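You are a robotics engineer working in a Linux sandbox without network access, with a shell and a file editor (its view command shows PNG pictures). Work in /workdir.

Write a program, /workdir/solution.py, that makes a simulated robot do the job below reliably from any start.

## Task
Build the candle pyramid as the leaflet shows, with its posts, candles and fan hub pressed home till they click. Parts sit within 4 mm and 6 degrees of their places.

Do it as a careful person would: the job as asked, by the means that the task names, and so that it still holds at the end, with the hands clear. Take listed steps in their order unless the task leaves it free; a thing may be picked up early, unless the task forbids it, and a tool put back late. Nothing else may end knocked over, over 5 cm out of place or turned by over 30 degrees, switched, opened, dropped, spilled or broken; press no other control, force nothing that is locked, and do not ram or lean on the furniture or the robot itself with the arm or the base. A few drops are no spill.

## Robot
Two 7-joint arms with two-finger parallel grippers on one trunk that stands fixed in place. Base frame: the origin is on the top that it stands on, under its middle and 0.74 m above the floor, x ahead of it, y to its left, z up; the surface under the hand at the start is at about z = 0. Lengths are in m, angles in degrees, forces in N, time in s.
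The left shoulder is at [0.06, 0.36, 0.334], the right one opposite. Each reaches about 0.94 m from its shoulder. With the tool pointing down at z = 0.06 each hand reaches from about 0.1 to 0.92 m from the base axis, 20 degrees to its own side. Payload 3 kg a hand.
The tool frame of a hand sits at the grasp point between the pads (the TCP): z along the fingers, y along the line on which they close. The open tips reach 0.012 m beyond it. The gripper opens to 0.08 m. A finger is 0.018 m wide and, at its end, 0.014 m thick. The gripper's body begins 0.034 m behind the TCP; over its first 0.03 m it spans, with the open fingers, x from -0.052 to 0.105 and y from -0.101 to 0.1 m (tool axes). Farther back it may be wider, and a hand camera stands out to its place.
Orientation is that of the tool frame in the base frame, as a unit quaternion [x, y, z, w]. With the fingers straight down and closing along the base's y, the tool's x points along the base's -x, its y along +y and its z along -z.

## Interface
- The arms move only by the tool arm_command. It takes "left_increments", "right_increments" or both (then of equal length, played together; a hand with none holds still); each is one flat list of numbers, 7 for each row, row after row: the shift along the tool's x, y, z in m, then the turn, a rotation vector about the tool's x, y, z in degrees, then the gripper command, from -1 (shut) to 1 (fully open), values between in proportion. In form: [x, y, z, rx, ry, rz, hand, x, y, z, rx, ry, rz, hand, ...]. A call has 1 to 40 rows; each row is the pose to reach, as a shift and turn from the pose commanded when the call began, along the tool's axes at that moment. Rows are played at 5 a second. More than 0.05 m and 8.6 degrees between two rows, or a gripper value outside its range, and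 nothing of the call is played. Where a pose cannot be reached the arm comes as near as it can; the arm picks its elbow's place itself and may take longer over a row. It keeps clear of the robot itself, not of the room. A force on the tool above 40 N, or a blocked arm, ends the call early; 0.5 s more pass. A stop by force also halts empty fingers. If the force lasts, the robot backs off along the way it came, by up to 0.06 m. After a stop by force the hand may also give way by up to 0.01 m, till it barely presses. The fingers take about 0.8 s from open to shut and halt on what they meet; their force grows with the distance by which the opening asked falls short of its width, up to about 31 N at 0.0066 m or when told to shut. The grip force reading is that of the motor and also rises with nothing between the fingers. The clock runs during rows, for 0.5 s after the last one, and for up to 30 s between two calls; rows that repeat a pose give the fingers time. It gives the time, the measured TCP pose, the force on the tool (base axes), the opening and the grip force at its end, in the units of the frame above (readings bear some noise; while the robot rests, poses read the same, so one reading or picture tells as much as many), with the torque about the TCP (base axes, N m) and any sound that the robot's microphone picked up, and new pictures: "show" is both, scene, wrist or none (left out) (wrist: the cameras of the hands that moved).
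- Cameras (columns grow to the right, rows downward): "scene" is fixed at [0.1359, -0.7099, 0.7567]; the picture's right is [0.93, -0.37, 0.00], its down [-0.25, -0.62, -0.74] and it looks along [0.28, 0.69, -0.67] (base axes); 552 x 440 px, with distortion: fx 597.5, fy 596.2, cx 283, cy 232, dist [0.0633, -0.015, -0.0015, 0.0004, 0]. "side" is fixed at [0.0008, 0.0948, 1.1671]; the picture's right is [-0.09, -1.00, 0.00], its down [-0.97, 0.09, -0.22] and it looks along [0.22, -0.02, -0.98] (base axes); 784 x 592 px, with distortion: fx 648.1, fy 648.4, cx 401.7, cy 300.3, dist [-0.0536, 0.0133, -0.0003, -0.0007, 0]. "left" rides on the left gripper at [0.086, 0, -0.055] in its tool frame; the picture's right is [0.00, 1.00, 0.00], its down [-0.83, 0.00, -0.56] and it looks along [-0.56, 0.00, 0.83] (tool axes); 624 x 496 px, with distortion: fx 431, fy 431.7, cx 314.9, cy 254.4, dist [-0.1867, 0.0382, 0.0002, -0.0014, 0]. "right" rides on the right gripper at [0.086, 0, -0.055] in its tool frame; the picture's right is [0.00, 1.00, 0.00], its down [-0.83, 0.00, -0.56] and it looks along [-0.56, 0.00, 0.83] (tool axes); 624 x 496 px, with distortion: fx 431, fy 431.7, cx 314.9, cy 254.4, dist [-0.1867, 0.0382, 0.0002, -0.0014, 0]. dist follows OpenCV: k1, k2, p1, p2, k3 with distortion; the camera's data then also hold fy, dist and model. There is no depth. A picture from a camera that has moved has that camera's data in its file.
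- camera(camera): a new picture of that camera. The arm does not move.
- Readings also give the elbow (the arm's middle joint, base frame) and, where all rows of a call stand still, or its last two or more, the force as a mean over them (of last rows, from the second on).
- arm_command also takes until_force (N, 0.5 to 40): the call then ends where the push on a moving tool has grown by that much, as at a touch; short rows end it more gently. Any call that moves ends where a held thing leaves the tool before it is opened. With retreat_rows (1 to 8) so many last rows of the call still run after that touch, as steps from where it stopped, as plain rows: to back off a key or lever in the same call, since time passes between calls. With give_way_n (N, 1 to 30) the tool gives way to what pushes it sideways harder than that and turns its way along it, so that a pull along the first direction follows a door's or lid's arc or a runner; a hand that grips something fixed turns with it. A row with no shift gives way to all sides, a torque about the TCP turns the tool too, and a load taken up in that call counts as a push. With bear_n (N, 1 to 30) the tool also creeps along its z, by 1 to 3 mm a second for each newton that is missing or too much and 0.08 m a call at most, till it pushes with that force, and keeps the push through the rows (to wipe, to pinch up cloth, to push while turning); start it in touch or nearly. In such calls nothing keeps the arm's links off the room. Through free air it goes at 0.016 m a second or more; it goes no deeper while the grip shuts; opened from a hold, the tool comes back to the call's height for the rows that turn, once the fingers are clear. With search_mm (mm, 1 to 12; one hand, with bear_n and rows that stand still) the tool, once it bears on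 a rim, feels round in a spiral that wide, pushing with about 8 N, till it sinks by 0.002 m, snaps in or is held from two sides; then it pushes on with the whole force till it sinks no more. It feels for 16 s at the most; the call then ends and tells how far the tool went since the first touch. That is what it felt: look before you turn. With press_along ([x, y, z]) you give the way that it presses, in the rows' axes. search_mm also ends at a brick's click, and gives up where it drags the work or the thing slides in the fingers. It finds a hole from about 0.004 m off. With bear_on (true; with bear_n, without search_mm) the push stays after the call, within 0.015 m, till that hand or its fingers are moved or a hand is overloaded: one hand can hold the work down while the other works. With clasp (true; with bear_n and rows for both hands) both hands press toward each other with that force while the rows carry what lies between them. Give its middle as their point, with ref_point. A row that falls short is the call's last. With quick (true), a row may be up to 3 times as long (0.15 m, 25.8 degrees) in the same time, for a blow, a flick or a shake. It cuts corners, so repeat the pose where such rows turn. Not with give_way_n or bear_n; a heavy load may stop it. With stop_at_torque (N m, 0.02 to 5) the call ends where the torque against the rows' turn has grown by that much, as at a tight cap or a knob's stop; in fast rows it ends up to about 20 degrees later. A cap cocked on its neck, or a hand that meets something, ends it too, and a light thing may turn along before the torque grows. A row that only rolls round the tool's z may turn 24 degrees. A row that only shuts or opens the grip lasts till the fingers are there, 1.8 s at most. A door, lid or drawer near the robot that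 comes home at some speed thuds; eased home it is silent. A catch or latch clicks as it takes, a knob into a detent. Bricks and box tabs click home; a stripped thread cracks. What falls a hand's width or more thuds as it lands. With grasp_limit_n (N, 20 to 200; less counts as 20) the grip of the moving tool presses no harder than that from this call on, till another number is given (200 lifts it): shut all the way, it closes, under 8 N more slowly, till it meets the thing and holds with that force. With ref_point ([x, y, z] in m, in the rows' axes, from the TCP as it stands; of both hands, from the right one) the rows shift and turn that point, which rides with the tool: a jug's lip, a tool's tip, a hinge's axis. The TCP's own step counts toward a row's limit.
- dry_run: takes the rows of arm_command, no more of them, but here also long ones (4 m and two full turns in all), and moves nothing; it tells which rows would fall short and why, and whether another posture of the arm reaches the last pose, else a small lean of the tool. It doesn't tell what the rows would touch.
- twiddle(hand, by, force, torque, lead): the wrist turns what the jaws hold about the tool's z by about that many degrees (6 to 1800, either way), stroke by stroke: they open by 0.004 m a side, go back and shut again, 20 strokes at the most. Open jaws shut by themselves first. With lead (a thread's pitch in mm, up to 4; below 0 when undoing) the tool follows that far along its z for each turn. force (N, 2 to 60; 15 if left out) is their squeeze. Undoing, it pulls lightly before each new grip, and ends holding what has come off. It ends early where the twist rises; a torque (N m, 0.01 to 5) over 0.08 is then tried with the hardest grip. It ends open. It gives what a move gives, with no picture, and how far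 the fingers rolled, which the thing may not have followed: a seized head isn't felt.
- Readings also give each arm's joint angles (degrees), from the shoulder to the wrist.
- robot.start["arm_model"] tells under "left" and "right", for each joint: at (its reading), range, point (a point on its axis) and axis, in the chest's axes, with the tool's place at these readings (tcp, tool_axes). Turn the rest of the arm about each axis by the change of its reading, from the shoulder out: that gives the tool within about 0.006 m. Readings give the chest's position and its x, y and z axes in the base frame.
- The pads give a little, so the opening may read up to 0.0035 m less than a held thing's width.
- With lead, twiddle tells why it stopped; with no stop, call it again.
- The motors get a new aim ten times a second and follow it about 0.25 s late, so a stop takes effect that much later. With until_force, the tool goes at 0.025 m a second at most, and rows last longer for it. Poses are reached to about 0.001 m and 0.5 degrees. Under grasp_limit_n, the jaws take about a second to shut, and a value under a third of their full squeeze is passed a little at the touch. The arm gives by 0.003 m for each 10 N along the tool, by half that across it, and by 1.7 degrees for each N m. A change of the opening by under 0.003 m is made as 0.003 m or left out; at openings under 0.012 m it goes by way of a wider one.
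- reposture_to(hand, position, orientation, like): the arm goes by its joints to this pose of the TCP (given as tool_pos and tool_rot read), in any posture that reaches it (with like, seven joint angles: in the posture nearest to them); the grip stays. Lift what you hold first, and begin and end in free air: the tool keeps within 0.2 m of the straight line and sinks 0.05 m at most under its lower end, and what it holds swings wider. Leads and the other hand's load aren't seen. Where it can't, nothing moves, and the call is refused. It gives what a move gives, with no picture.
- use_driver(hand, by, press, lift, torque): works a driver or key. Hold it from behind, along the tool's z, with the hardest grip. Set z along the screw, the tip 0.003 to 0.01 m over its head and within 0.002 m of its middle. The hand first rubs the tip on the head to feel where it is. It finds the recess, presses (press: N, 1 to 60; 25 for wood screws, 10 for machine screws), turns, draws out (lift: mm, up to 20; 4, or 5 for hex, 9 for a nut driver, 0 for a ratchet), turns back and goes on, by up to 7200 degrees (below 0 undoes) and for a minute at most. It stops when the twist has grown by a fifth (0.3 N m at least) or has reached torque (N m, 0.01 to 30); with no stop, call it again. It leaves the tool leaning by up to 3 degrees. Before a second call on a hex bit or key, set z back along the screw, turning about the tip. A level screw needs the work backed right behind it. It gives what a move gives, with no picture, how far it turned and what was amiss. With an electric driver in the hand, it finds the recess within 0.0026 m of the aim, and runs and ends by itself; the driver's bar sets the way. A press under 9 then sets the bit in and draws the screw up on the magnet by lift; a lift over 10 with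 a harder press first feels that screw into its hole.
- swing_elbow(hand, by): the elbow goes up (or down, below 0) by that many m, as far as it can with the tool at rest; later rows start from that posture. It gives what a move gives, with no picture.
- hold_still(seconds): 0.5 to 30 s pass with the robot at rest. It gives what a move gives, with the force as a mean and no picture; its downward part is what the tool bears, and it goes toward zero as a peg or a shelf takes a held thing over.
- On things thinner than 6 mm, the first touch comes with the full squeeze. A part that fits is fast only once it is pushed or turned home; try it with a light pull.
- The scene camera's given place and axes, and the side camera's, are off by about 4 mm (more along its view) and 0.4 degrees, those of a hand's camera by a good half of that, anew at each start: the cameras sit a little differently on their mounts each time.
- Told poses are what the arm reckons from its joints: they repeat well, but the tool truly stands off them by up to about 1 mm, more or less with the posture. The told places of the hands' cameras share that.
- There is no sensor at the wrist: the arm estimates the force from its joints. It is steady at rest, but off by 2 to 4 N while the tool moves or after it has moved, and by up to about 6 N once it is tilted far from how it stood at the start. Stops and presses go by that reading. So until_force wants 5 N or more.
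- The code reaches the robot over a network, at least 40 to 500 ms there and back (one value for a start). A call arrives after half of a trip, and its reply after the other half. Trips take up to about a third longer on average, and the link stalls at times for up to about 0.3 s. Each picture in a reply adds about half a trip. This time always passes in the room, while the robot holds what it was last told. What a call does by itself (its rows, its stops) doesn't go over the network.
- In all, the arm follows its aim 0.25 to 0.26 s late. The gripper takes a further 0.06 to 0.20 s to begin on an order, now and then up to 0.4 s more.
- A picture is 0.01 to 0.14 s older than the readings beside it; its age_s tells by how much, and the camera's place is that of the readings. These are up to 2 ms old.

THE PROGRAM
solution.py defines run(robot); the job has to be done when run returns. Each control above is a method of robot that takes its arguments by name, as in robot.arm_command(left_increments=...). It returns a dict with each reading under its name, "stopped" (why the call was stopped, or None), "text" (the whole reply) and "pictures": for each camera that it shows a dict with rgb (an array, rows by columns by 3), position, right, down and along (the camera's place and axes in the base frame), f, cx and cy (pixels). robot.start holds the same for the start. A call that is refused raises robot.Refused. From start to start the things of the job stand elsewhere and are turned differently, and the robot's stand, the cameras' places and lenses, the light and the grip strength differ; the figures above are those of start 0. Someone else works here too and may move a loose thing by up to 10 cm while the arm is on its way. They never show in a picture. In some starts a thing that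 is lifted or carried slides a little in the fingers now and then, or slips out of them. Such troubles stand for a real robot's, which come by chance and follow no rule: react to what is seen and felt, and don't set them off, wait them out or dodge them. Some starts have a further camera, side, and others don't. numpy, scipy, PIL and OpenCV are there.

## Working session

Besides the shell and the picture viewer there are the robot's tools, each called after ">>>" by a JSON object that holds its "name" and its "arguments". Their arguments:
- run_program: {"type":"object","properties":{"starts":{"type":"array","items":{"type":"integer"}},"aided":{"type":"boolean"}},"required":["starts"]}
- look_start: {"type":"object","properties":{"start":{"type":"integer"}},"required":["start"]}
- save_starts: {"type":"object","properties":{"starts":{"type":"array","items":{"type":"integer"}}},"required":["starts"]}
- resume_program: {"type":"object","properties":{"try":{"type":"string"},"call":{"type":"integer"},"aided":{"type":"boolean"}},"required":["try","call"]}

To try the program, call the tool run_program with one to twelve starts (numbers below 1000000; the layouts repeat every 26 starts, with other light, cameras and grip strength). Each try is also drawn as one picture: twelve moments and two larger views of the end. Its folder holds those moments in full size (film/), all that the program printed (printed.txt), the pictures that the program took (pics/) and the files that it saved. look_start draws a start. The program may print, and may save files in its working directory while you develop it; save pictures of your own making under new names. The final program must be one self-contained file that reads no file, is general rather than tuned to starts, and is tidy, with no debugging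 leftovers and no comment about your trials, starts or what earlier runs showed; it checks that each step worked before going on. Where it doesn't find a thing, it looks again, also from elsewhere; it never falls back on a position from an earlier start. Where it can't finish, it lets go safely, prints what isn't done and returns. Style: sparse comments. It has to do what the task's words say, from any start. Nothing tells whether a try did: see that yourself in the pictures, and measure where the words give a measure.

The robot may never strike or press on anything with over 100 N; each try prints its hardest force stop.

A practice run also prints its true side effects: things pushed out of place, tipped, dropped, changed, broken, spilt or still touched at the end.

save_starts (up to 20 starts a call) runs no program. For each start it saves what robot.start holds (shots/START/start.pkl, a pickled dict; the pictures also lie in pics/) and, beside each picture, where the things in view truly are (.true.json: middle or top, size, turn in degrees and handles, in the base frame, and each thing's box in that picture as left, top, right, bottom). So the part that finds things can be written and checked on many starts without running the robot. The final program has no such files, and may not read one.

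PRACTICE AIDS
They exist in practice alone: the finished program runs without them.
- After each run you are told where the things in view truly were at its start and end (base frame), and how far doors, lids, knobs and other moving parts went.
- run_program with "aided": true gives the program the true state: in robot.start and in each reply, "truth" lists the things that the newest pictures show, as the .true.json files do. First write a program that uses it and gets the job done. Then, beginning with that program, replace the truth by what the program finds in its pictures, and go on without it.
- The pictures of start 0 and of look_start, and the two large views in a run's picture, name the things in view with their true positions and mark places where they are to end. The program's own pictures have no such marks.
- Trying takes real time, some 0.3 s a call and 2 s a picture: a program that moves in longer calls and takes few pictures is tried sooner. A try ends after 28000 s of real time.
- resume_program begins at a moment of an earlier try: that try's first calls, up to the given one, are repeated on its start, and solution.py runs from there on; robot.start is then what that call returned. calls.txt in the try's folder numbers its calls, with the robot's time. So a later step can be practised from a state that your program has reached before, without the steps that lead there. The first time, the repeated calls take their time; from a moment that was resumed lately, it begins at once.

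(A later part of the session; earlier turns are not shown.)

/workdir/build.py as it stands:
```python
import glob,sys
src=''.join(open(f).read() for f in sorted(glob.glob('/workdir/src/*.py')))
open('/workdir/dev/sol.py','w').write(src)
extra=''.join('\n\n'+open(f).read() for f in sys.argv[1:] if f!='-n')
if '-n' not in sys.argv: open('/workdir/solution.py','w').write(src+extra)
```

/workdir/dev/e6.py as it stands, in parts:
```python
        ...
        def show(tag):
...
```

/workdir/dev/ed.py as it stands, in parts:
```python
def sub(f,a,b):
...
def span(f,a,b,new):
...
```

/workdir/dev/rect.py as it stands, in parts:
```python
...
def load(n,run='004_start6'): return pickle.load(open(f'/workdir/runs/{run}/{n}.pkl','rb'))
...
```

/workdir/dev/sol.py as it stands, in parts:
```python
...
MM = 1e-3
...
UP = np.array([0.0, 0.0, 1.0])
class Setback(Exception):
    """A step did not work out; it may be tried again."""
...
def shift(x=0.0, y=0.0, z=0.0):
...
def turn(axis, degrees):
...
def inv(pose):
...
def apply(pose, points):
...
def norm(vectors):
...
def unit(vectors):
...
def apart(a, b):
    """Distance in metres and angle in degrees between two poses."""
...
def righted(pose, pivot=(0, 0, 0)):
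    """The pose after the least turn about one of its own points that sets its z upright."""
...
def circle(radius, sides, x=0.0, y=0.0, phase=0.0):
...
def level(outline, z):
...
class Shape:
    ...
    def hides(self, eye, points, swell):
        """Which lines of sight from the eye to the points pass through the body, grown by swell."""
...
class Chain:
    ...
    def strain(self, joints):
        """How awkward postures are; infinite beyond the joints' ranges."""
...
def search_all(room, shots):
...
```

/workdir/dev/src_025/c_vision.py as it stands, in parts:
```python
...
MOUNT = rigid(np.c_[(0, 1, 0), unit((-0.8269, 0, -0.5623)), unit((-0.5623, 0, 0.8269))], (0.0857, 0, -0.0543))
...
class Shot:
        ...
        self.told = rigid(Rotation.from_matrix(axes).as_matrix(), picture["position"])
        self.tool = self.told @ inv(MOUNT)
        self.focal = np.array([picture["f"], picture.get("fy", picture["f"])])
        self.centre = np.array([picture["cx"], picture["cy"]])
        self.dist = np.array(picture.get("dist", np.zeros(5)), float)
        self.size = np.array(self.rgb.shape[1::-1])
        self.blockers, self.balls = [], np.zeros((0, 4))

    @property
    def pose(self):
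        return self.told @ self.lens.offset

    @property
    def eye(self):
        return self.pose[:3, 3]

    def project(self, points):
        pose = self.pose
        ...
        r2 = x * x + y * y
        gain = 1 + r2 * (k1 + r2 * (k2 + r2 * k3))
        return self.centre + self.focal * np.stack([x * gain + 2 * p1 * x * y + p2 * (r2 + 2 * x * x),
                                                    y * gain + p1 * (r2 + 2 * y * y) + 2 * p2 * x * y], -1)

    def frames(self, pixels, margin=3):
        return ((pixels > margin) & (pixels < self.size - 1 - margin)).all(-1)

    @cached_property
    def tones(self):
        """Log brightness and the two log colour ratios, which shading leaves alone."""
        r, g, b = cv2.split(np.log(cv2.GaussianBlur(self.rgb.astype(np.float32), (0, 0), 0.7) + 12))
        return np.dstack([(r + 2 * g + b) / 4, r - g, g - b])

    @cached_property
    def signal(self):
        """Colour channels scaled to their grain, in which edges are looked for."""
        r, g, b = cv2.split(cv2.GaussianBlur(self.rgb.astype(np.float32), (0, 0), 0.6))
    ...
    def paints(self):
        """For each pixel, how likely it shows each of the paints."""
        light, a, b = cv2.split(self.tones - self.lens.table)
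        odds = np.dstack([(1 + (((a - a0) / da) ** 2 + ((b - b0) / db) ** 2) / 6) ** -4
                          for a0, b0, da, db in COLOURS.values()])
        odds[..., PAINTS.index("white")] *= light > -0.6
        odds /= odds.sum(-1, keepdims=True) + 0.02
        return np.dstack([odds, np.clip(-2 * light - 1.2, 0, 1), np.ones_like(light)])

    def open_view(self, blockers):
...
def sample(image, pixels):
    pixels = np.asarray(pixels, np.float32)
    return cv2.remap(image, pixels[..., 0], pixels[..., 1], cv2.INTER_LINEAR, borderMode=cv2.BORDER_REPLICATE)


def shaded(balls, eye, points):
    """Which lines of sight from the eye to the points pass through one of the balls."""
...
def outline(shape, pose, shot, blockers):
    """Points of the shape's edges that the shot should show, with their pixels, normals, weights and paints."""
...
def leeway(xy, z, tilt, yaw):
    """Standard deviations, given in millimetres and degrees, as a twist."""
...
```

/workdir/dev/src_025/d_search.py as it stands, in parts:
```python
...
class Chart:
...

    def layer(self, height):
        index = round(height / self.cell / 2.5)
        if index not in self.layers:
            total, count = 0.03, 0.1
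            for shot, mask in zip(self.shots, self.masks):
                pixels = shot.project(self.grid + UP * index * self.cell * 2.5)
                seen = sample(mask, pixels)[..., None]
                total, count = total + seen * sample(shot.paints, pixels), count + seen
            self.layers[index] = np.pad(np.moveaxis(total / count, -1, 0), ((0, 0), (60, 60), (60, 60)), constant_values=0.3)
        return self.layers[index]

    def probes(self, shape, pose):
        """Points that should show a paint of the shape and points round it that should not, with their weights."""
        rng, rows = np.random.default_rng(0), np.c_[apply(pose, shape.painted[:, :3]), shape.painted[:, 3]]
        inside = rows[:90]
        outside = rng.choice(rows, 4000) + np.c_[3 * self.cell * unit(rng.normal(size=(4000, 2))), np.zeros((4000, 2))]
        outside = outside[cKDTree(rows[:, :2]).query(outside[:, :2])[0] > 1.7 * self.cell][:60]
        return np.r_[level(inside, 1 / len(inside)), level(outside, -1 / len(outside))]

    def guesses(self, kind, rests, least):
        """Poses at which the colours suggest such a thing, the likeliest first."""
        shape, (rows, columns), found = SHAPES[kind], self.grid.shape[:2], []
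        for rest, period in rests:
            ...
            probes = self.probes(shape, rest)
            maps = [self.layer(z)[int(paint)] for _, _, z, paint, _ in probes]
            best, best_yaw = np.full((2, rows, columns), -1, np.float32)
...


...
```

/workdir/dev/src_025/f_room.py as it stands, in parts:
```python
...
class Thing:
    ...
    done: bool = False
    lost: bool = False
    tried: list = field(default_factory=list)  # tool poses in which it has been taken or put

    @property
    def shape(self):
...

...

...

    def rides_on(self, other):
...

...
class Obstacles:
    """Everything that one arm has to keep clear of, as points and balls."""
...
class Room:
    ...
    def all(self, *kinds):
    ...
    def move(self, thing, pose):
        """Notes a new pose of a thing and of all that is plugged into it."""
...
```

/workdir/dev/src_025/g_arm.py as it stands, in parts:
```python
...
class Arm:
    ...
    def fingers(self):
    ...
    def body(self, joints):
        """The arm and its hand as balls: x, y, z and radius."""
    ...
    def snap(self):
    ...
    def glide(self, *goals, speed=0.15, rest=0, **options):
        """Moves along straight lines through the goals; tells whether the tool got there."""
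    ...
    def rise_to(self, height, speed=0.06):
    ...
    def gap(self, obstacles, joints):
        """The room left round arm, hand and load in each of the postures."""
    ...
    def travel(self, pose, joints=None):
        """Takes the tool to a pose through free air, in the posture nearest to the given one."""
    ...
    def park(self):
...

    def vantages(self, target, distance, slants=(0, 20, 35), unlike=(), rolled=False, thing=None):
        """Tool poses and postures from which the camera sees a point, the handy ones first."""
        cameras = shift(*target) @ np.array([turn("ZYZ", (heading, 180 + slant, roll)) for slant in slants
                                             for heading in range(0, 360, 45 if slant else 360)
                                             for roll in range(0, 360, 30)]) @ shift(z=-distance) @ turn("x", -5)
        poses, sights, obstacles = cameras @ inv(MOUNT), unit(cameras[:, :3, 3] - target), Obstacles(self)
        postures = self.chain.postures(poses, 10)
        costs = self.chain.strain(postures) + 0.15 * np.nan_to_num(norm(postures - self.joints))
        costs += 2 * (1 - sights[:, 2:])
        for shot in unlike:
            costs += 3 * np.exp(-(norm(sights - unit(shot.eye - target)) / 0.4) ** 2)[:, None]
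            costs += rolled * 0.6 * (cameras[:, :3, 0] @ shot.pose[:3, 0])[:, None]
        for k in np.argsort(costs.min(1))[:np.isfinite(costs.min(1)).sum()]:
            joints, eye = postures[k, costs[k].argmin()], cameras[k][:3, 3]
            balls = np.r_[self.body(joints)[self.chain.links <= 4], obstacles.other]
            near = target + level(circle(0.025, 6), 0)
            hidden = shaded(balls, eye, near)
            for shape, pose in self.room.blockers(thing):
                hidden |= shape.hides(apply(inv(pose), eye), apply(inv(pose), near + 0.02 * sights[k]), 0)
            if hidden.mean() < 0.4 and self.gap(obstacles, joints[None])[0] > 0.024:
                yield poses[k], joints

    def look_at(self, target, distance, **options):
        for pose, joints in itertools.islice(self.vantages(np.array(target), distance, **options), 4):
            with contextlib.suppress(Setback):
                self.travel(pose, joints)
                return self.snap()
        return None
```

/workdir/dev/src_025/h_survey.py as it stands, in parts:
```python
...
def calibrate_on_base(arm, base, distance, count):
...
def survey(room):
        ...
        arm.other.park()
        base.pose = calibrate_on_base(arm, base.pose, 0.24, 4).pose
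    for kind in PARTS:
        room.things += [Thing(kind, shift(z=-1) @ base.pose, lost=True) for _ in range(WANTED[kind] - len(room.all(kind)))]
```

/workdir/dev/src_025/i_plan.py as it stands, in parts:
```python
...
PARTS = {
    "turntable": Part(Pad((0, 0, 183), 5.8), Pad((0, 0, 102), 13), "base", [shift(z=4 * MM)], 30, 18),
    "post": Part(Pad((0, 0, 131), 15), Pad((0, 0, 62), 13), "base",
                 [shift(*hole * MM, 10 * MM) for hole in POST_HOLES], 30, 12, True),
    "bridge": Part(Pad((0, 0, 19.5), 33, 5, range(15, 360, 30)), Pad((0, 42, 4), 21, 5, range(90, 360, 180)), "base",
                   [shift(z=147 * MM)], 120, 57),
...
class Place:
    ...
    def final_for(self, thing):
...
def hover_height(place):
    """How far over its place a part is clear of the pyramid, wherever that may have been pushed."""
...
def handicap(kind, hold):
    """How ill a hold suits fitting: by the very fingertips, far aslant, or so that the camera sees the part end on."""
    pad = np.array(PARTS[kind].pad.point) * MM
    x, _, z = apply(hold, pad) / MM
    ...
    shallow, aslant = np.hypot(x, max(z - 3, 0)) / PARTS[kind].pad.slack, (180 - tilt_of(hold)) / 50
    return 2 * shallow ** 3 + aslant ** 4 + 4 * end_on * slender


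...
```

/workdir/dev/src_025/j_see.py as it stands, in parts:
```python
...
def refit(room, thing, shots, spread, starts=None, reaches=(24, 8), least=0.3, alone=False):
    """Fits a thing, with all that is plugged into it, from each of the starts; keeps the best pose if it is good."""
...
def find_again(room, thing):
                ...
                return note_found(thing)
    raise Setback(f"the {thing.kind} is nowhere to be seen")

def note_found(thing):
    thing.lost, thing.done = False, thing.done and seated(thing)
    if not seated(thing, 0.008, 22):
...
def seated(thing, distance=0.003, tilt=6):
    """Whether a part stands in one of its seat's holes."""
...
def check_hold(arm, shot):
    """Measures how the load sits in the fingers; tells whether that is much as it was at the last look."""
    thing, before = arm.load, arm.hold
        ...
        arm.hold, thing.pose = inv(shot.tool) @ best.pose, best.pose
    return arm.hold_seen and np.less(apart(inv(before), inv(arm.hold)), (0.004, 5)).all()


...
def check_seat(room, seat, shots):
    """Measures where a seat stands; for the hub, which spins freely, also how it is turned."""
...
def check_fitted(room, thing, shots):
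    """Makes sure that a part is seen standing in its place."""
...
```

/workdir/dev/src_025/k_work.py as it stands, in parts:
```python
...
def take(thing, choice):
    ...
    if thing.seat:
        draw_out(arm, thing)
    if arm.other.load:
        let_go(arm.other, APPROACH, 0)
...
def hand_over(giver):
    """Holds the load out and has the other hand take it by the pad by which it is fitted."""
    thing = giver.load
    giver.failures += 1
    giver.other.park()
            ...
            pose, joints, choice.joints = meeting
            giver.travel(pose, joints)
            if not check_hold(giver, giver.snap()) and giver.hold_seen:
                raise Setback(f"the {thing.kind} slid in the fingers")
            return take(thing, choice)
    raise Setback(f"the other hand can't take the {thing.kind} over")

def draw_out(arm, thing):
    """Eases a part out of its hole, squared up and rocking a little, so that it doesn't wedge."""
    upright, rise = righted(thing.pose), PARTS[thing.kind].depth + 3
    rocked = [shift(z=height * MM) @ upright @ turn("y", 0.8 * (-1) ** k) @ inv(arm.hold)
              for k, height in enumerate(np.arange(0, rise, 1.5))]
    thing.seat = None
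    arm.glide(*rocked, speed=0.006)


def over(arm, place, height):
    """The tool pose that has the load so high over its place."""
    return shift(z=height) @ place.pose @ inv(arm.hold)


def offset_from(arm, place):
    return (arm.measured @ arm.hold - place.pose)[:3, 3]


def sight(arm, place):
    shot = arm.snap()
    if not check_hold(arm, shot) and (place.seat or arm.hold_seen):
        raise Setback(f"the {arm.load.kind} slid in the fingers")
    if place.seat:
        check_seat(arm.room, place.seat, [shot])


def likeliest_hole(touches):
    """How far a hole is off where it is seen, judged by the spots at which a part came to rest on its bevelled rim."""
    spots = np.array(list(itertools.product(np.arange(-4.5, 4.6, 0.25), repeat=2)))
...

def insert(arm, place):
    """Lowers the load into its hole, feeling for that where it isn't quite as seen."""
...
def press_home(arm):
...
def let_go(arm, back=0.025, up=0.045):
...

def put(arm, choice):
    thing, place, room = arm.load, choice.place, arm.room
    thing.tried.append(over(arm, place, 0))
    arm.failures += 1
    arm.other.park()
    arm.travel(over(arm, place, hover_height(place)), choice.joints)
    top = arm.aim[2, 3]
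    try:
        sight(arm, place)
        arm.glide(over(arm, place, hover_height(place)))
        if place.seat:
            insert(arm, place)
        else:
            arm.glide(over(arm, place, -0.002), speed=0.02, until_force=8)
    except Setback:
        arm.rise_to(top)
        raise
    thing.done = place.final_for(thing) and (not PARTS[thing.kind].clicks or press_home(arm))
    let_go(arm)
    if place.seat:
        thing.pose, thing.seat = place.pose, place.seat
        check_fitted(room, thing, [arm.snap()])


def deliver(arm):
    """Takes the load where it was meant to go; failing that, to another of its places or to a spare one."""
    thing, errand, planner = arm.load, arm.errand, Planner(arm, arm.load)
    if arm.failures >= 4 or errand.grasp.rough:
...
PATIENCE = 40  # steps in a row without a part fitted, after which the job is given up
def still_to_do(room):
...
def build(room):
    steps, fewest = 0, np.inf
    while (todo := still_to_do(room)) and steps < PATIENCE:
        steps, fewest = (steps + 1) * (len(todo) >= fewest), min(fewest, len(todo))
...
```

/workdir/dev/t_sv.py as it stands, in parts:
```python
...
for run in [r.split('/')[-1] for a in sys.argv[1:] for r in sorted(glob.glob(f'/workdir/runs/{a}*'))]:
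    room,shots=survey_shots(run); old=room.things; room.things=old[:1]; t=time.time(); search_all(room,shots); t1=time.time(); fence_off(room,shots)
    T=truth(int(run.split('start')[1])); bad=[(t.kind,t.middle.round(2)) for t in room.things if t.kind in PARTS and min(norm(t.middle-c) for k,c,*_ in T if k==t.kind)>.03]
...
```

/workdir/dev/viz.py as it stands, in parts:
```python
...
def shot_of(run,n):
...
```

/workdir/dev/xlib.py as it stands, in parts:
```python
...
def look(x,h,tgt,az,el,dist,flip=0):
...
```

```bash
cd /workdir/dev && cat > /tmp/p1.py <<'E'
from ed import *
# memory
sub('c_vision.py','''    @cached_property
    def tones(self):''','''    @property
    def tones(self):''')
sub('c_vision.py','np.ones_like(light)])\n','np.ones_like(light)]).astype(np.float16)\n')
sub('c_vision.py','''    pixels = np.asarray(pixels, np.float32)
''','''    image, pixels = np.asarray(image, np.float32), np.asarray(pixels, np.float32)
''')
span('d_search.py','    def layer(self, height):','    def probes(','''    def layer(self, height, paint):
        index = round(height / self.cell / 2.5)
        if (index, paint) not in self.layers:
            total, count = 0.03, 0.1
            for shot, mask in zip(self.shots, self.masks):
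                pixels = shot.project(self.grid + UP * index * self.cell * 2.5)
                seen = sample(mask, pixels)
                total, count = total + seen * sample(shot.paints[..., paint], pixels), count + seen
            self.layers[index, paint] = np.pad(total / count, 60, constant_values=0.3)
        return self.layers[index, paint]

''')
sub('d_search.py','self.layer(z)[int(paint)]','self.layer(z, int(paint))')
sub('h_survey.py','''        base.pose = calibrate_on_base(arm, base.pose, 0.24, 4).pose
''','''        base.pose, arm.base_views = calibrate_on_base(arm, base.pose, 0.24, 4).pose, []
''')
# vantages
span('g_arm.py','    def vantages(','    def look_at(','''    def vantages(self, target, distance, slants=(0, 20, 35), unlike=(), rolled=False, thing=None):
        """Tool poses and postures from which the camera sees a point past the load, the handy ones first."""
        cameras = shift(*target) @ np.array([turn("ZYZ", (heading, 180 + slant, roll)) for slant in slants
                                             for heading in range(0, 360, 45 if slant else 360) for roll in range(0, 360, 30)])
        cameras = cameras @ shift(z=-distance) @ turn("XY", (-5, 24 * bool(self.load)))
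        poses, sights, obstacles = cameras @ inv(MOUNT), unit(cameras[:, :3, 3] - target), Obstacles(self)
        postures = self.chain.postures(poses, 10)
        costs = self.chain.strain(postures) + 0.15 * np.nan_to_num(norm(postures - self.joints))
        costs += 2 * (1 - sights[:, 2:])
        for shot in unlike:
            costs += 3 * np.exp(-(norm(sights - unit(shot.eye - target)) / 0.4) ** 2)[:, None]
            costs += rolled * 0.6 * (cameras[:, :3, 0] @ shot.pose[:3, 0])[:, None]
        others = [other for other in self.room.things if not (other.rides_on(thing) or other is self.load)]
        near, obscured = target + level(circle(0.025, 6), 0), []
        for k in np.argsort(costs.min(1))[:np.isfinite(costs.min(1)).sum()]:
            joints, eye = postures[k, costs[k].argmin()], cameras[k][:3, 3]
            hidden = shaded(np.r_[self.body(joints)[self.chain.links <= 4], obstacles.other], eye, near)
            for other in others:
                hidden |= other.shape.hides(apply(inv(other.pose), eye), apply(inv(other.pose), near + 0.02 * sights[k]), 0)
            if hidden.mean() < 0.8 and self.gap(obstacles, joints[None])[0] > 0.024:
                if hidden.mean() < 0.4:
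                    yield poses[k], joints
                else:
                    obscured.append((poses[k], joints))
        yield from obscured

''')
# seeing
sub('f_room.py','''    lost: bool = False
''','''    lost: bool = False
    searches: int = 0  # how often in a row it has been looked for in vain
''')
sub('j_see.py','''    raise Setback(f"the {thing.kind} is nowhere to be seen")''','''    thing.searches += 1
    raise Setback(f"the {thing.kind} is nowhere to be seen")''')
sub('j_see.py','''    thing.lost, thing.done = False, thing.done and seated(thing)''','''    thing.lost, thing.searches, thing.done = False, 0, thing.done and seated(thing)''')
sub('j_see.py','''    """Measures how the load sits in the fingers; tells whether that is much as it was at the last look."""''','''    """Measures how the load sits in the fingers."""''')
sub('j_see.py','''    return arm.hold_seen and np.less(apart(inv(before), inv(arm.hold)), (0.004, 5)).all()
''','''

def has_slid(arm, hold):
    return np.greater(apart(inv(hold), inv(arm.hold)), (0.004, 5)).any()


def extent_in(shot, room, thing):
    """How much of a thing's outline a picture can show."""
    others = [(other.shape, other.pose) for other in room.things if other is not thing]
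    return outline(thing.shape, thing.pose, shot, others)[3].sum()


def glance(arm, thing):
    shot = arm.look_at(thing.middle, 0.14 + 1.7 * thing.shape.radius, thing=thing)
    return [shot] if shot else []
''')
sub('i_plan.py','''    """How ill a hold suits fitting: by the very fingertips, far aslant, or so that the camera sees the part end on."""
''','''    """How ill a hold suits fitting: by the very fingertips, far aslant, seen end on, or with its foot out of view."""
    _, down, along = (inv(MOUNT) @ hold)[:3, 3]
''')
sub('i_plan.py','''4 * end_on * slender
''','''4 * end_on * slender + 3 * (abs(down) > 0.6 * along)
''')
sub('k_work.py','''            giver.travel(pose, joints)
            if not check_hold(giver, giver.snap()) and giver.hold_seen:
''','''            giver.travel(pose, joints)
            check_hold(giver, giver.snap())
            if has_slid(giver, hold):
''')
sub('k_work.py','''    thing = giver.load
''','''    thing, hold = giver.load, giver.hold
''')
span('k_work.py','def draw_out(','def over(','''def draw_out(arm, thing):
    """Draws a part straight out of its hole."""
    upright = righted(thing.pose) @ inv(arm.hold)
    thing.seat = None
    arm.glide(upright, shift(z=(PARTS[thing.kind].depth + 3) * MM) @ upright, speed=0.01)


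def wobble_out(arm, vane):
    """Eases a vane out of its square hole, in which it wedges readily, and sees that the holder stays behind."""
    seat, stand, start = vane.seat, vane.seat.pose, arm.measured
    vane.seat = None
    for wobble in (3, 4, 5):
        check_hold(arm, arm.snap())
        peg = righted(vane.pose) @ shift(z=-0.005)
        way = [turn("XY", (wobble * np.cos(k), wobble * np.sin(k) - 1)) @ shift(z=0.0003 * k) for k in range(36)]
        arm.glide(*[peg @ step @ shift(z=0.005) @ inv(arm.hold) for step in (*way, shift(z=0.02))], speed=0.03)
        carried = arm.measured @ inv(start) @ stand
        refit(arm.room, seat, [arm.snap()], leeway(2, 3, 3, 1.5), [stand, shift(z=0.01) @ stand, carried], least=0.25)
        if seat.pose[2, 3] < stand[2, 3] + 0.007:
            return
        arm.glide(start, speed=0.012, until_force=9)
        arm.room.move(seat, stand)
    let_go(arm)
    vane.seat = seat
    raise Setback(f"the vane sticks in the {seat.kind}")


''')
sub('k_work.py','''        draw_out(arm, thing)
    if arm.other''','''        (wobble_out if thing.kind == "vane" else draw_out)(arm, thing)
    if arm.other''')
span('k_work.py','def sight(','def likeliest_hole(','''def sight(arm, place, planned_hold):
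    """Measures the load and its seat in one picture; tells whether that shows the seat well."""
    shot = arm.snap()
    check_hold(arm, shot)
    if has_slid(arm, planned_hold) or place.seat and not arm.hold_seen:
        raise Setback(f"the {arm.load.kind} slid in the fingers")
    extent = extent_in(shot, arm.room, place.seat) if place.seat else 0
    if extent > 18:
        check_seat(arm.room, place.seat, [shot])
    return extent > 18


''')
sub('k_work.py','def insert(arm, place):','def insert(arm, place, planned_hold):')
sub('k_work.py','''        sight(arm, place)
        arm.clicked''','''        sight(arm, place, planned_hold)
        arm.clicked''')
span('k_work.py','def put(','def deliver(','''def put(arm, choice):
    thing, hold, place, room = arm.load, arm.hold, choice.place, arm.room
    thing.tried.append(over(arm, place, 0))
    arm.failures += 1
    arm.other.park()
    arm.travel(over(arm, place, hover_height(place)), choice.joints)
    if not sight(arm, place, hold) and place.seat:
        check_seat(room, place.seat, glance(arm, place.seat))
        arm.travel(over(arm, place, hover_height(place)), choice.joints)
    top = arm.aim[2, 3]
    try:
        arm.glide(over(arm, place, hover_height(place)))
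        if place.seat:
            insert(arm, place, hold)
        else:
            arm.glide(over(arm, place, -0.002), speed=0.02, until_force=8)
    except Setback:
        arm.rise_to(top)
        raise
    thing.done = place.final_for(thing) and (not PARTS[thing.kind].clicks or press_home(arm))
    let_go(arm)
    if place.seat:
        thing.pose, thing.seat, shot = place.pose, place.seat, arm.snap()
        check_fitted(room, thing, [shot] + (glance(arm, place.seat) if extent_in(shot, room, place.seat) < 18 else []))


''')
sub('k_work.py','''    while (todo := still_to_do(room)) and steps < PATIENCE:''','''    while (todo := still_to_do(room)) and steps < PATIENCE and all(thing.searches < 3 for thing in room.things):''')
E
python /tmp/p1.py 2>&1 || PYTHONPATH=. python /tmp/p1.py; cd ..; python build.py dev/hooks.py; python dev/lint.py
```

```text
Traceback (most recent call last):
  File "/tmp/p1.py", line 1, in <module>
    from ed import *
ModuleNotFoundError: No module named 'ed'
unused ['_NAMES', 'traceback'] long [1109]
```

```bash
cd /workdir && python - <<'E'
s=open('dev/t_base.py').read()
i=s.index("for run,call"); j=s.index("run='025_start137'")
s=s[:i]+s[j:]
s=s.replace("search_all(room,shots);","L={x.hand:x.lens for x in (shot_of(run,13),shot_of(run,19))}\nfor x in shots: x.lens=L[x.hand]\nprint(resource.getrusage(0).ru_maxrss/1024)\nsearch_all(room,shots);")
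open('dev/t_base.py','w').write(s)
E
python dev/t_base.py
```

```text
121.76953125
[] 46.379844188690186 319.63671875
319.63671875
```

```bash
cd /workdir && python build.py dev/hooks.py && python dev/lint.py; rm -rf dev/src_027; cp -r src dev/src_027
```

```text
unused ['_NAMES', 'traceback'] long []
```

>>> {"name": "run_program", "arguments": {"starts": [161,166,168,169,171,177,181]}}

```text
start 161: the program ran to its end; ended at 974 s after 419 calls; force stops 0; side effects: none; picture: runs/027_start161/film.png
truly, at the start (base frame, m): pyramid base middle [0.483, 0.052, 0.011], turned 114.0 degrees; tree turntable middle [0.401, -0.232, 0.104], turned 122.0 degrees; three-armed bridge middle [0.312, -0.414, 0.011], turned -169.0 degrees; fan vane middle [0.691, 0.144, 0.008], turned -162.0 degrees; fan vane middle [0.638, 0.371, 0.008], turned 109.0 degrees; fan vane middle [0.314, 0.293, 0.008], turned 78.0 degrees; fan vane middle [0.667, 0.256, 0.008], turned -36.0 degrees; fan vane middle [0.479, 0.359, 0.03], turned 67.0 degrees; fan vane middle [0.37, 0.459, 0.008], turned -52.0 degrees; turned post middle [0.49, -0.264, 0.085], turned 102.0 degrees; turned post middle [0.479, -0.215, 0.085], turned 102.0 degrees; turned post middle [0.469, -0.167, 0.085], turned 102.0 degrees; candle middle [0.539, -0.254, 0.049], turned 102.0 degrees; candle middle [0.528, -0.205, 0.049], turned 102.0 degrees; candle middle [0.518, -0.156, 0.049], turned 102.0 degrees; fan hub middle [0.686, -0.008, 0.027], turned 31.0 degrees
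truly, at the end (base frame, m): pyramid base middle [0.482, 0.052, 0.011], turned 113.0 degrees; tree turntable middle [0.482, 0.051, 0.104], turned -126.0 degrees; three-armed bridge middle [0.494, 0.042, 0.158], turned -127.0 degrees; fan vane middle [0.415, 0.057, 0.211], turned 175.0 degrees; fan vane middle [0.453, 0.112, 0.211], turned 115.0 degrees; fan vane middle [0.443, -0.004, 0.21], turned -125.0 degrees; fan vane middle [0.549, 0.045, 0.211], turned -5.0 degrees; fan vane middle [0.51, -0.01, 0.211], turned -65.0 degrees; fan vane middle [0.52, 0.106, 0.211], turned 55.0 degrees; turned post middle [0.489, 0.111, 0.085], turned 124.0 degrees; turned post middle [0.531, 0.016, 0.085], turned -37.0 degrees; turned post middle [0.427, 0.028, 0.085], turned -37.0 degrees; candle middle [0.473, -0.03, 0.049], turned 158.0 degrees; candle middle [0.558, 0.084, 0.049], turned 24.0 degrees; candle middle [0.417, 0.101, 0.049], turned 143.0 degrees; fan hub middle [0.482, 0.051, 0.217], turned 55.0 degrees
The pyramid is built.

start 166: the program ran to its end; ended at 1743 s after 882 calls; force stops 2, the hardest at 40 N; side effects: none; picture: runs/027_start166/film.png
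truly, at the start (base frame, m): pyramid base middle [0.349, 0.006, 0.011], turned -89.0 degrees; tree turntable middle [0.474, 0.249, 0.09], turned -138.0 degrees; three-armed bridge middle [0.305, 0.48, 0.011], turned 25.0 degrees; fan vane middle [0.516, -0.422, 0.008], turned -113.0 degrees; fan vane middle [0.383, -0.171, 0.008], turned 34.0 degrees; fan vane middle [0.54, -0.225, 0.008], turned 146.0 degrees; fan vane middle [0.145, 0.022, 0.008], turned 75.0 degrees; fan vane middle [0.271, -0.265, 0.021], turned -61.0 degrees; fan vane middle [0.266, -0.396, 0.008], turned -155.0 degrees; turned post middle [0.267, 0.309, 0.085], turned -90.0 degrees; turned post middle [0.267, 0.259, 0.085], turned -90.0 degrees; turned post middle [0.267, 0.209, 0.085], turned -90.0 degrees; candle middle [0.217, 0.309, 0.049], turned -90.0 degrees; candle middle [0.217, 0.259, 0.049], turned -90.0 degrees; candle middle [0.217, 0.209, 0.049], turned -90.0 degrees; fan hub middle [0.157, -0.226, 0.027], turned -117.0 degrees
truly, at the end (base frame, m): pyramid base middle [0.35, 0.006, 0.011], turned -88.0 degrees; tree turntable middle [0.35, 0.006, 0.104], turned -122.0 degrees; three-armed bridge middle [0.343, 0.019, 0.158], turned 32.0 degrees; fan vane middle [0.316, -0.052, 0.211], turned -121.0 degrees; fan vane middle [0.383, -0.052, 0.211], turned -61.0 degrees; fan vane middle [0.283, 0.006, 0.211], turned 179.0 degrees; fan vane middle [0.385, 0.064, 0.211], turned 59.0 degrees; fan vane middle [0.317, 0.065, 0.211], turned 119.0 degrees; fan vane middle [0.417, 0.005, 0.211], turned -1.0 degrees; turned post middle [0.319, 0.058, 0.085], turned 3.0 degrees; turned post middle [0.41, 0.008, 0.085], turned 122.0 degrees; turned post middle [0.321, -0.046,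 0.085], turned -119.0 degrees; candle middle [0.393, -0.063, 0.049], turned -89.0 degrees; candle middle [0.389, 0.079, 0.049], turned 32.0 degrees; candle middle [0.268, 0.004, 0.049], turned 107.0 degrees; fan hub middle [0.35, 0.006, 0.217], turned -61.0 degrees
Setback: the vane slid in the fingers.
Setback: the hub was not reached, as the hand met something.
Setback: the vane slipped out of the fingers.
Setback: the vane slid in the fingers.
Setback: the vane did not go in.
Setback: the vane slipped out of the fingers.
Setback: the vane slipped out of the fingers.
The pyramid is built.

start 168: the program ran to its end; ended at 2041 s after 633 calls; force stops 0; side effects: none; picture: runs/027_start168/film.png
truly, at the start (base frame, m): pyramid base middle [0.29, 0.489, 0.011], turned 92.0 degrees; tree turntable middle [0.331, 0.688, 0.104], turned -73.0 degrees; three-armed bridge middle [0.584, 0.927, 0.011], turned -6.0 degrees; fan vane middle [0.214, 0.191, 0.008], turned -69.0 degrees; fan vane middle [0.49, 0.255, 0.009], turned 96.0 degrees; fan vane middle [0.55, 0.234, 0.008], turned 84.0 degrees; fan vane middle [0.288, 0.123, 0.008], turned -94.0 degrees; fan vane middle [0.363, 0.176, 0.03], turned -88.0 degrees; fan vane middle [0.521, 0.118, 0.008], turned -39.0 degrees; turned post middle [0.254, 0.743, 0.085], turned -93.0 degrees; turned post middle [0.251, 0.693, 0.085], turned -93.0 degrees; turned post middle [0.248, 0.643, 0.085], turned -93.0 degrees; candle middle [0.204, 0.746, 0.049], turned -93.0 degrees; candle middle [0.201, 0.696, 0.049], turned -93.0 degrees; candle middle [0.198, 0.646, 0.049], turned -93.0 degrees; fan hub middle [0.284, 0.326, 0.027], turned -107.0 degrees
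truly, at the end (base frame, m): pyramid base middle [0.291, 0.49, 0.011], turned 92.0 degrees; tree turntable middle [0.291, 0.49, 0.104], turned -89.0 degrees; three-armed bridge middle [0.276, 0.49, 0.158], turned 92.0 degrees; fan vane middle [0.214, 0.191, 0.008], turned -69.0 degrees; fan vane middle [0.49, 0.255, 0.009], turned 96.0 degrees; fan vane middle [0.55, 0.234, 0.008], turned 84.0 degrees; fan vane middle [0.288, 0.123, 0.008], turned -94.0 degrees; fan vane middle [0.363, 0.176, 0.03], turned -88.0 degrees; fan vane middle [0.521, 0.118, 0.008], turned -39.0 degrees; turned post middle [0.323, 0.439, 0.085], turned -148.0 degrees; turned post middle [0.32, 0.543, 0.085], turned -89.0 degrees; turned post middle [0.231, 0.489, 0.085], turned -58.0 degrees; candle middle [0.373, 0.493, 0.049], turned -164.0 degrees; candle middle [0.248, 0.56, 0.049], turned -89.0 degrees; candle middle [0.095, 0.885, 0.039], turned -42.0 degrees; fan hub middle [0.284, 0.326, 0.027], turned -107.0 degrees
Setback: the bridge is not where it was.
Setback: the candle was laid down, since it could not be fitted as it was held.
Not fitted: candle, hub, vane, vane, vane, vane, vane, vane.

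start 169: the program ran to its end; ended at 1166 s after 550 calls; force stops 1, the hardest at 40 N; side effects: none; picture: runs/027_start169/film.png
truly, at the start (base frame, m): pyramid base middle [0.367, 0.117, 0.011], turned -173.0 degrees; tree turntable middle [0.378, 0.36, 0.104], turned -62.0 degrees; three-armed bridge middle [0.506, 0.546, 0.011], turned 147.0 degrees; fan vane middle [0.3, -0.322, 0.008], turned 76.0 degrees; fan vane middle [0.464, -0.069, 0.03], turned 75.0 degrees; fan vane middle [0.6, -0.106, 0.008], turned -57.0 degrees; fan vane middle [0.194, -0.079, 0.008], turned -39.0 degrees; fan vane middle [0.423, -0.185, 0.008], turned -9.0 degrees; fan vane middle [0.542, -0.262, 0.008], turned -134.0 degrees; turned post middle [0.291, 0.399, 0.085], turned -82.0 degrees; turned post middle [0.298, 0.349, 0.085], turned -82.0 degrees; turned post middle [0.305, 0.299, 0.085], turned -82.0 degrees; candle middle [0.242, 0.392, 0.049], turned -82.0 degrees; candle middle [0.249, 0.342, 0.049], turned -82.0 degrees; candle middle [0.256, 0.293, 0.049], turned -82.0 degrees; fan hub middle [0.184, -0.24, 0.027], turned -175.0 degrees
truly, at the end (base frame, m): pyramid base middle [0.368, 0.117, 0.011], turned -173.0 degrees; tree turntable middle [0.368, 0.116, 0.104], turned -54.0 degrees; three-armed bridge middle [0.355, 0.123, 0.158], turned 67.0 degrees; fan vane middle [0.408, 0.062, 0.211], turned -54.0 degrees; fan vane middle [0.329, 0.171, 0.211], turned 126.0 degrees; fan vane middle [0.435, 0.123, 0.211], turned 6.0 degrees; fan vane middle [0.396, 0.178, 0.211], turned 66.0 degrees; fan vane middle [0.341, 0.055, 0.211], turned -114.0 degrees; fan vane middle [0.301, 0.109, 0.211], turned -174.0 degrees;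 turned post middle [0.416, 0.153, 0.085], turned -52.0 degrees; turned post middle [0.376, 0.057, 0.085], turned -170.0 degrees; turned post middle [0.312, 0.14, 0.085], turned -51.0 degrees; candle middle [0.303, 0.067, 0.049], turned -158.0 degrees; candle middle [0.444, 0.085, 0.049], turned -67.0 degrees; candle middle [0.357, 0.198, 0.049], turned 53.0 degrees; fan hub middle [0.368, 0.116, 0.217], turned -174.0 degrees
The pyramid is built.

start 171: the program ran to its end; ended at 1171 s after 610 calls; force stops 0; side effects: none; picture: runs/027_start171/film.png
truly, at the start (base frame, m): pyramid base middle [0.522, 0.022, 0.011], turned -13.0 degrees; tree turntable middle [0.482, -0.211, 0.104], turned 108.0 degrees; three-armed bridge middle [0.555, -0.407, 0.011], turned 48.0 degrees; fan vane middle [0.496, 0.211, 0.008], turned 8.0 degrees; fan vane middle [0.642, 0.346, 0.008], turned 163.0 degrees; fan vane middle [0.395, 0.263, 0.03], turned -90.0 degrees; fan vane middle [0.563, 0.462, 0.008], turned 26.0 degrees; fan vane middle [0.312, 0.312, 0.008], turned -119.0 degrees; fan vane middle [0.316, 0.44, 0.008], turned 170.0 degrees; turned post middle [0.56, -0.264, 0.085], turned 88.0 degrees; turned post middle [0.562, -0.214, 0.085], turned 88.0 degrees; turned post middle [0.563, -0.164, 0.085], turned 88.0 degrees; candle middle [0.61, -0.265, 0.049], turned 88.0 degrees; candle middle [0.612, -0.215, 0.049], turned 88.0 degrees; candle middle [0.613, -0.165, 0.049], turned 88.0 degrees; fan hub middle [0.456, 0.418, 0.027], turned -91.0 degrees
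truly, at the end (base frame, m): pyramid base middle [0.522, 0.02, 0.011], turned -13.0 degrees; tree turntable middle [0.522, 0.021, 0.104], turned 23.0 degrees; three-armed bridge middle [0.525, 0.035, 0.158], turned -13.0 degrees; fan vane middle [0.548, -0.042, 0.211], turned -67.0 degrees; fan vane middle [0.496, 0.083, 0.211], turned 113.0 degrees; fan vane middle [0.455, 0.029, 0.211], turned 173.0 degrees; fan vane middle [0.481, -0.033, 0.211], turned -127.0 degrees; fan vane middle [0.563, 0.074, 0.211], turned 53.0 degrees; fan vane middle [0.589, 0.012, 0.211], turned -7.0 degrees; turned post middle [0.465, 0.003, 0.085], turned 47.0 degrees; turned post middle [0.535, 0.079, 0.085], turned 107.0 degrees; turned post middle [0.566, -0.02, 0.085], turned -13.0 degrees; candle middle [0.504, -0.059, 0.049], turned 122.0 degrees; candle middle [0.6, 0.045, 0.049], turned -133.0 degrees; candle middle [0.462, 0.076, 0.049], turned -12.0 degrees; fan hub middle [0.522, 0.021, 0.217], turned -127.0 degrees
Setback: the vane was missed by the fingers.
Setback: the vane was missed by the fingers.
The pyramid is built.

start 177: the program ran to its end; ended at 2405 s after 961 calls; force stops 0; side effects: none; picture: runs/027_start177/film.png
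truly, at the start (base frame, m): pyramid base middle [0.383, 0.021, 0.011], turned -85.0 degrees; tree turntable middle [0.188, 0.221, 0.1], turned 72.0 degrees; three-armed bridge middle [0.367, 0.448, 0.011], turned 97.0 degrees; fan vane middle [0.315, -0.213, 0.03], turned 90.0 degrees; fan vane middle [0.385, -0.213, 0.03], turned 90.0 degrees; fan vane middle [0.529, -0.176, 0.008], turned 64.0 degrees; fan vane middle [0.283, -0.358, 0.008], turned -95.0 degrees; fan vane middle [0.205, -0.31, 0.008], turned -70.0 degrees; fan vane middle [0.51, -0.364, 0.008], turned 56.0 degrees; turned post middle [0.345, 0.275, 0.085], turned -90.0 degrees; turned post middle [0.345, 0.225, 0.085], turned -90.0 degrees; turned post middle [0.345, 0.175, 0.085], turned -90.0 degrees; candle middle [0.295, 0.275, 0.049], turned -90.0 degrees; candle middle [0.295, 0.225, 0.049], turned -90.0 degrees; candle middle [0.295, 0.175, 0.049], turned -90.0 degrees; fan hub middle [0.117, -0.122, 0.027], turned 163.0 degrees
truly, at the end (base frame, m): pyramid base middle [0.383, 0.021, 0.011], turned -85.0 degrees; tree turntable middle [0.383, 0.021, 0.104], turned 51.0 degrees; three-armed bridge middle [0.375, 0.034, 0.158], turned 35.0 degrees; fan vane middle [0.32, -0.002, 0.211], turned -160.0 degrees; fan vane middle [0.395, 0.088, 0.211], turned 80.0 degrees; fan vane middle [0.332, 0.064, 0.211], turned 140.0 degrees; fan vane middle [0.435, -0.021, 0.211], turned -40.0 degrees; fan vane middle [0.152, -0.266, 0.009], turned 16.0 degrees; fan vane middle [0.372, -0.045, 0.211], turned -100.0 degrees; turned post middle [0.358, -0.033, 0.085], turned -172.0 degrees; turned post middle [0.349, 0.07, 0.085], turned -115.0 degrees; turned post middle [0.443, 0.026, 0.085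], turned -56.0 degrees; candle middle [0.43, -0.046, 0.049], turned -40.0 degrees; candle middle [0.302, 0.014, 0.049], turned 170.0 degrees; candle middle [0.418, 0.095, 0.049], turned 65.0 degrees; fan hub middle [0.383, 0.021, 0.217], turned -100.0 degrees
0.7  0.5].
Setback: the vane was not reached, as the hand met something.
Setback: the vane slipped out of the fingers.
Setback: the vane was missed by the fingers.
Setback: the vane slipped out of the fingers.
Setback: no grasp takes the vane to its place.
Setback: no grasp takes the vane to its place.
Setback: no grasp takes the vane to its place.
Setback: the vane was not reached, as the hand met something.
Setback: no grasp takes the vane to its place.
Setback: the vane was laid down, since it could not be fitted as it was held.
Setback: the vane met something on its way down.
Setback: no grasp takes the vane to its place.
Setback: no grasp takes the vane to its place.
Setback: no grasp takes the vane to its place.
Setback: no grasp takes the vane to its place.
Setback: no grasp takes the vane to its place.
Setback: no grasp takes the vane to its place.
Setback: no grasp takes the vane to its place.
Setback: no grasp takes the vane to its place.
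Setback: no grasp takes the vane to its place.
Setback: no grasp takes the vane to its place.
Setback: no grasp takes the vane to its place.
Setback: no grasp takes the vane to its place.
Setback: no grasp takes the vane to its place.
Setback: no grasp takes the vane to its place.
Setback: the vane was not reached, as the hand met something.
Setback: no grasp takes the vane to its place.
Setback: no grasp takes the vane to its place.
Setback: no grasp takes the vane to its place.
Setback: no grasp takes the vane to its place.
Setback: no grasp takes the vane to its place.
Setback: no grasp takes the vane to its place.
Setback: no grasp takes the vane to its place.
Setback: no grasp takes the vane to its place.
Setback: no grasp takes the vane to its place.
Setback: no grasp takes the vane to its place.
Setback: no grasp takes the vane to its place.
Setback: no grasp takes the vane to its place.
Setback: no grasp takes the vane to its place.
Setback: no grasp takes the vane to its place.
Setback: no grasp takes the vane to its place.
Setback: no grasp takes the vane to its place.
Setback: no grasp takes the vane to its place.
Setback: no grasp takes the vane to its place.
Setback: no grasp takes the vane to its place.
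Setback: no grasp takes the vane to its place.
Setback: no grasp takes the vane to its place.
Setback: no grasp takes the vane to its place.
Setback: no grasp takes the vane to its place.
Setback: no grasp takes the vane to its place.
Setback: no grasp takes the vane to its place.
Not fitted: vane.

start 181: the program ran to its end; ended at 1109 s after 442 calls; force stops 0; side effects: none; picture: runs/027_start181/film.png
truly, at the start (base frame, m): pyramid base middle [0.516, 0.068, 0.011], turned 87.0 degrees; tree turntable middle [0.471, -0.153, 0.104], turned 102.0 degrees; three-armed bridge middle [0.417, -0.376, 0.011], turned 111.0 degrees; fan vane middle [0.661, 0.317, 0.008], turned -7.0 degrees; fan vane middle [0.365, 0.466, 0.008], turned 169.0 degrees; fan vane middle [0.314, 0.341, 0.008], turned -57.0 degrees; fan vane middle [0.699, 0.055, 0.008], turned -78.0 degrees; fan vane middle [0.414, 0.287, 0.03], turned 93.0 degrees; fan vane middle [0.549, 0.482, 0.008], turned 123.0 degrees; turned post middle [0.544, -0.213, 0.085], turned 82.0 degrees; turned post middle [0.551, -0.164, 0.085], turned 82.0 degrees; turned post middle [0.557, -0.114, 0.085], turned 82.0 degrees; candle middle [0.594, -0.22, 0.049], turned 82.0 degrees; candle middle [0.6, -0.17, 0.049], turned 82.0 degrees; candle middle [0.607, -0.121, 0.049], turned 82.0 degrees; fan hub middle [0.792, 0.127, 0.027], turned -86.0 degrees
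truly, at the end (base frame, m): pyramid base middle [0.516, 0.068, 0.011], turned 87.0 degrees; tree turntable middle [0.516, 0.068, 0.104], turned 82.0 degrees; three-armed bridge middle [0.524, 0.056, 0.158], turned -153.0 degrees; fan vane middle [0.583, 0.059, 0.211], turned -8.0 degrees; fan vane middle [0.475, 0.016, 0.211], turned -128.0 degrees; fan vane middle [0.542, 0.006, 0.211], turned -68.0 degrees; fan vane middle [0.558, 0.121, 0.211], turned 52.0 degrees; fan vane middle [0.491, 0.131, 0.211], turned 112.0 degrees; fan vane middle [0.45, 0.078, 0.211], turned 172.0 degrees; turned post middle [0.549, 0.119, 0.085], turned 87.0 degrees; turned post middle [0.544, 0.015, 0.085], turned -33.0 degrees; turned post middle [0.456, 0.071, 0.085], turned -92.0 degrees; candle middle [0.598, 0.065, 0.049], turned -153.0 degrees; candle middle [0.472, -0.001, 0.049], turned 73.0 degrees; candle middle [0.479, 0.141, 0.049], turned -17.0 degrees; fan hub middle [0.516, 0.068, 0.217], turned -68.0 degrees
The pyramid is built.
```

```bash
cd /workdir; grep -E "MEM|END|CAP" runs/027_*/log.txt | cut -c1-110
```

```text
runs/027_start161/log.txt: 127.7 c50 MEM ('peak 389 MB', ['1638604'], '13:16')
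runs/027_start161/log.txt: 973.9 c419 END cpu 247 ('peak 390 MB', ['1661468'], '13:36') ['t', 'b', 'h', 'c', '
runs/027_start166/log.txt: 115.3 c50 MEM ('peak 391 MB', ['1678708'], '13:16')
runs/027_start166/log.txt:1742.8 c882 END cpu 415 ('peak 422 MB', ['2857020'], '13:54') ['t', 'b', 'h', 'c', '
runs/027_start168/log.txt: 141.7 c55 MEM ('peak 414 MB', ['1623188'], '13:17')
runs/027_start168/log.txt:2041.2 c633 END cpu 1451 ('peak 435 MB', ['3391204'], '14:10') ['t', 'b', 'c', 'c', 
runs/027_start169/log.txt: 116.9 c51 MEM ('peak 388 MB', ['1696380'], '13:16')
runs/027_start169/log.txt:1166.4 c550 END cpu 294 ('peak 391 MB', ['2518976'], '13:40') ['t', 'b', 'h', 'c', '
runs/027_start171/log.txt: 121.5 c50 MEM ('peak 385 MB', ['1565744'], '13:16')
runs/027_start171/log.txt:1170.9 c610 END cpu 224 ('peak 386 MB', ['2232896'], '13:39') ['t', 'b', 'h', 'c', '
runs/027_start177/log.txt: 123.8 c50 MEM ('peak 392 MB', ['1668484'], '13:16')
runs/027_start177/log.txt:2404.9 c961 END cpu 887 ('peak 434 MB', ['3135664'], '14:07') ['t', 'b', 'h', 'c', '
runs/027_start181/log.txt: 138.8 c50 MEM ('peak 390 MB', ['1644568'], '13:16')
runs/027_start181/log.txt:1109.0 c442 END cpu 211 ('peak 391 MB', ['1980312'], '13:37') ['t', 'b', 'h', 'c', '
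```

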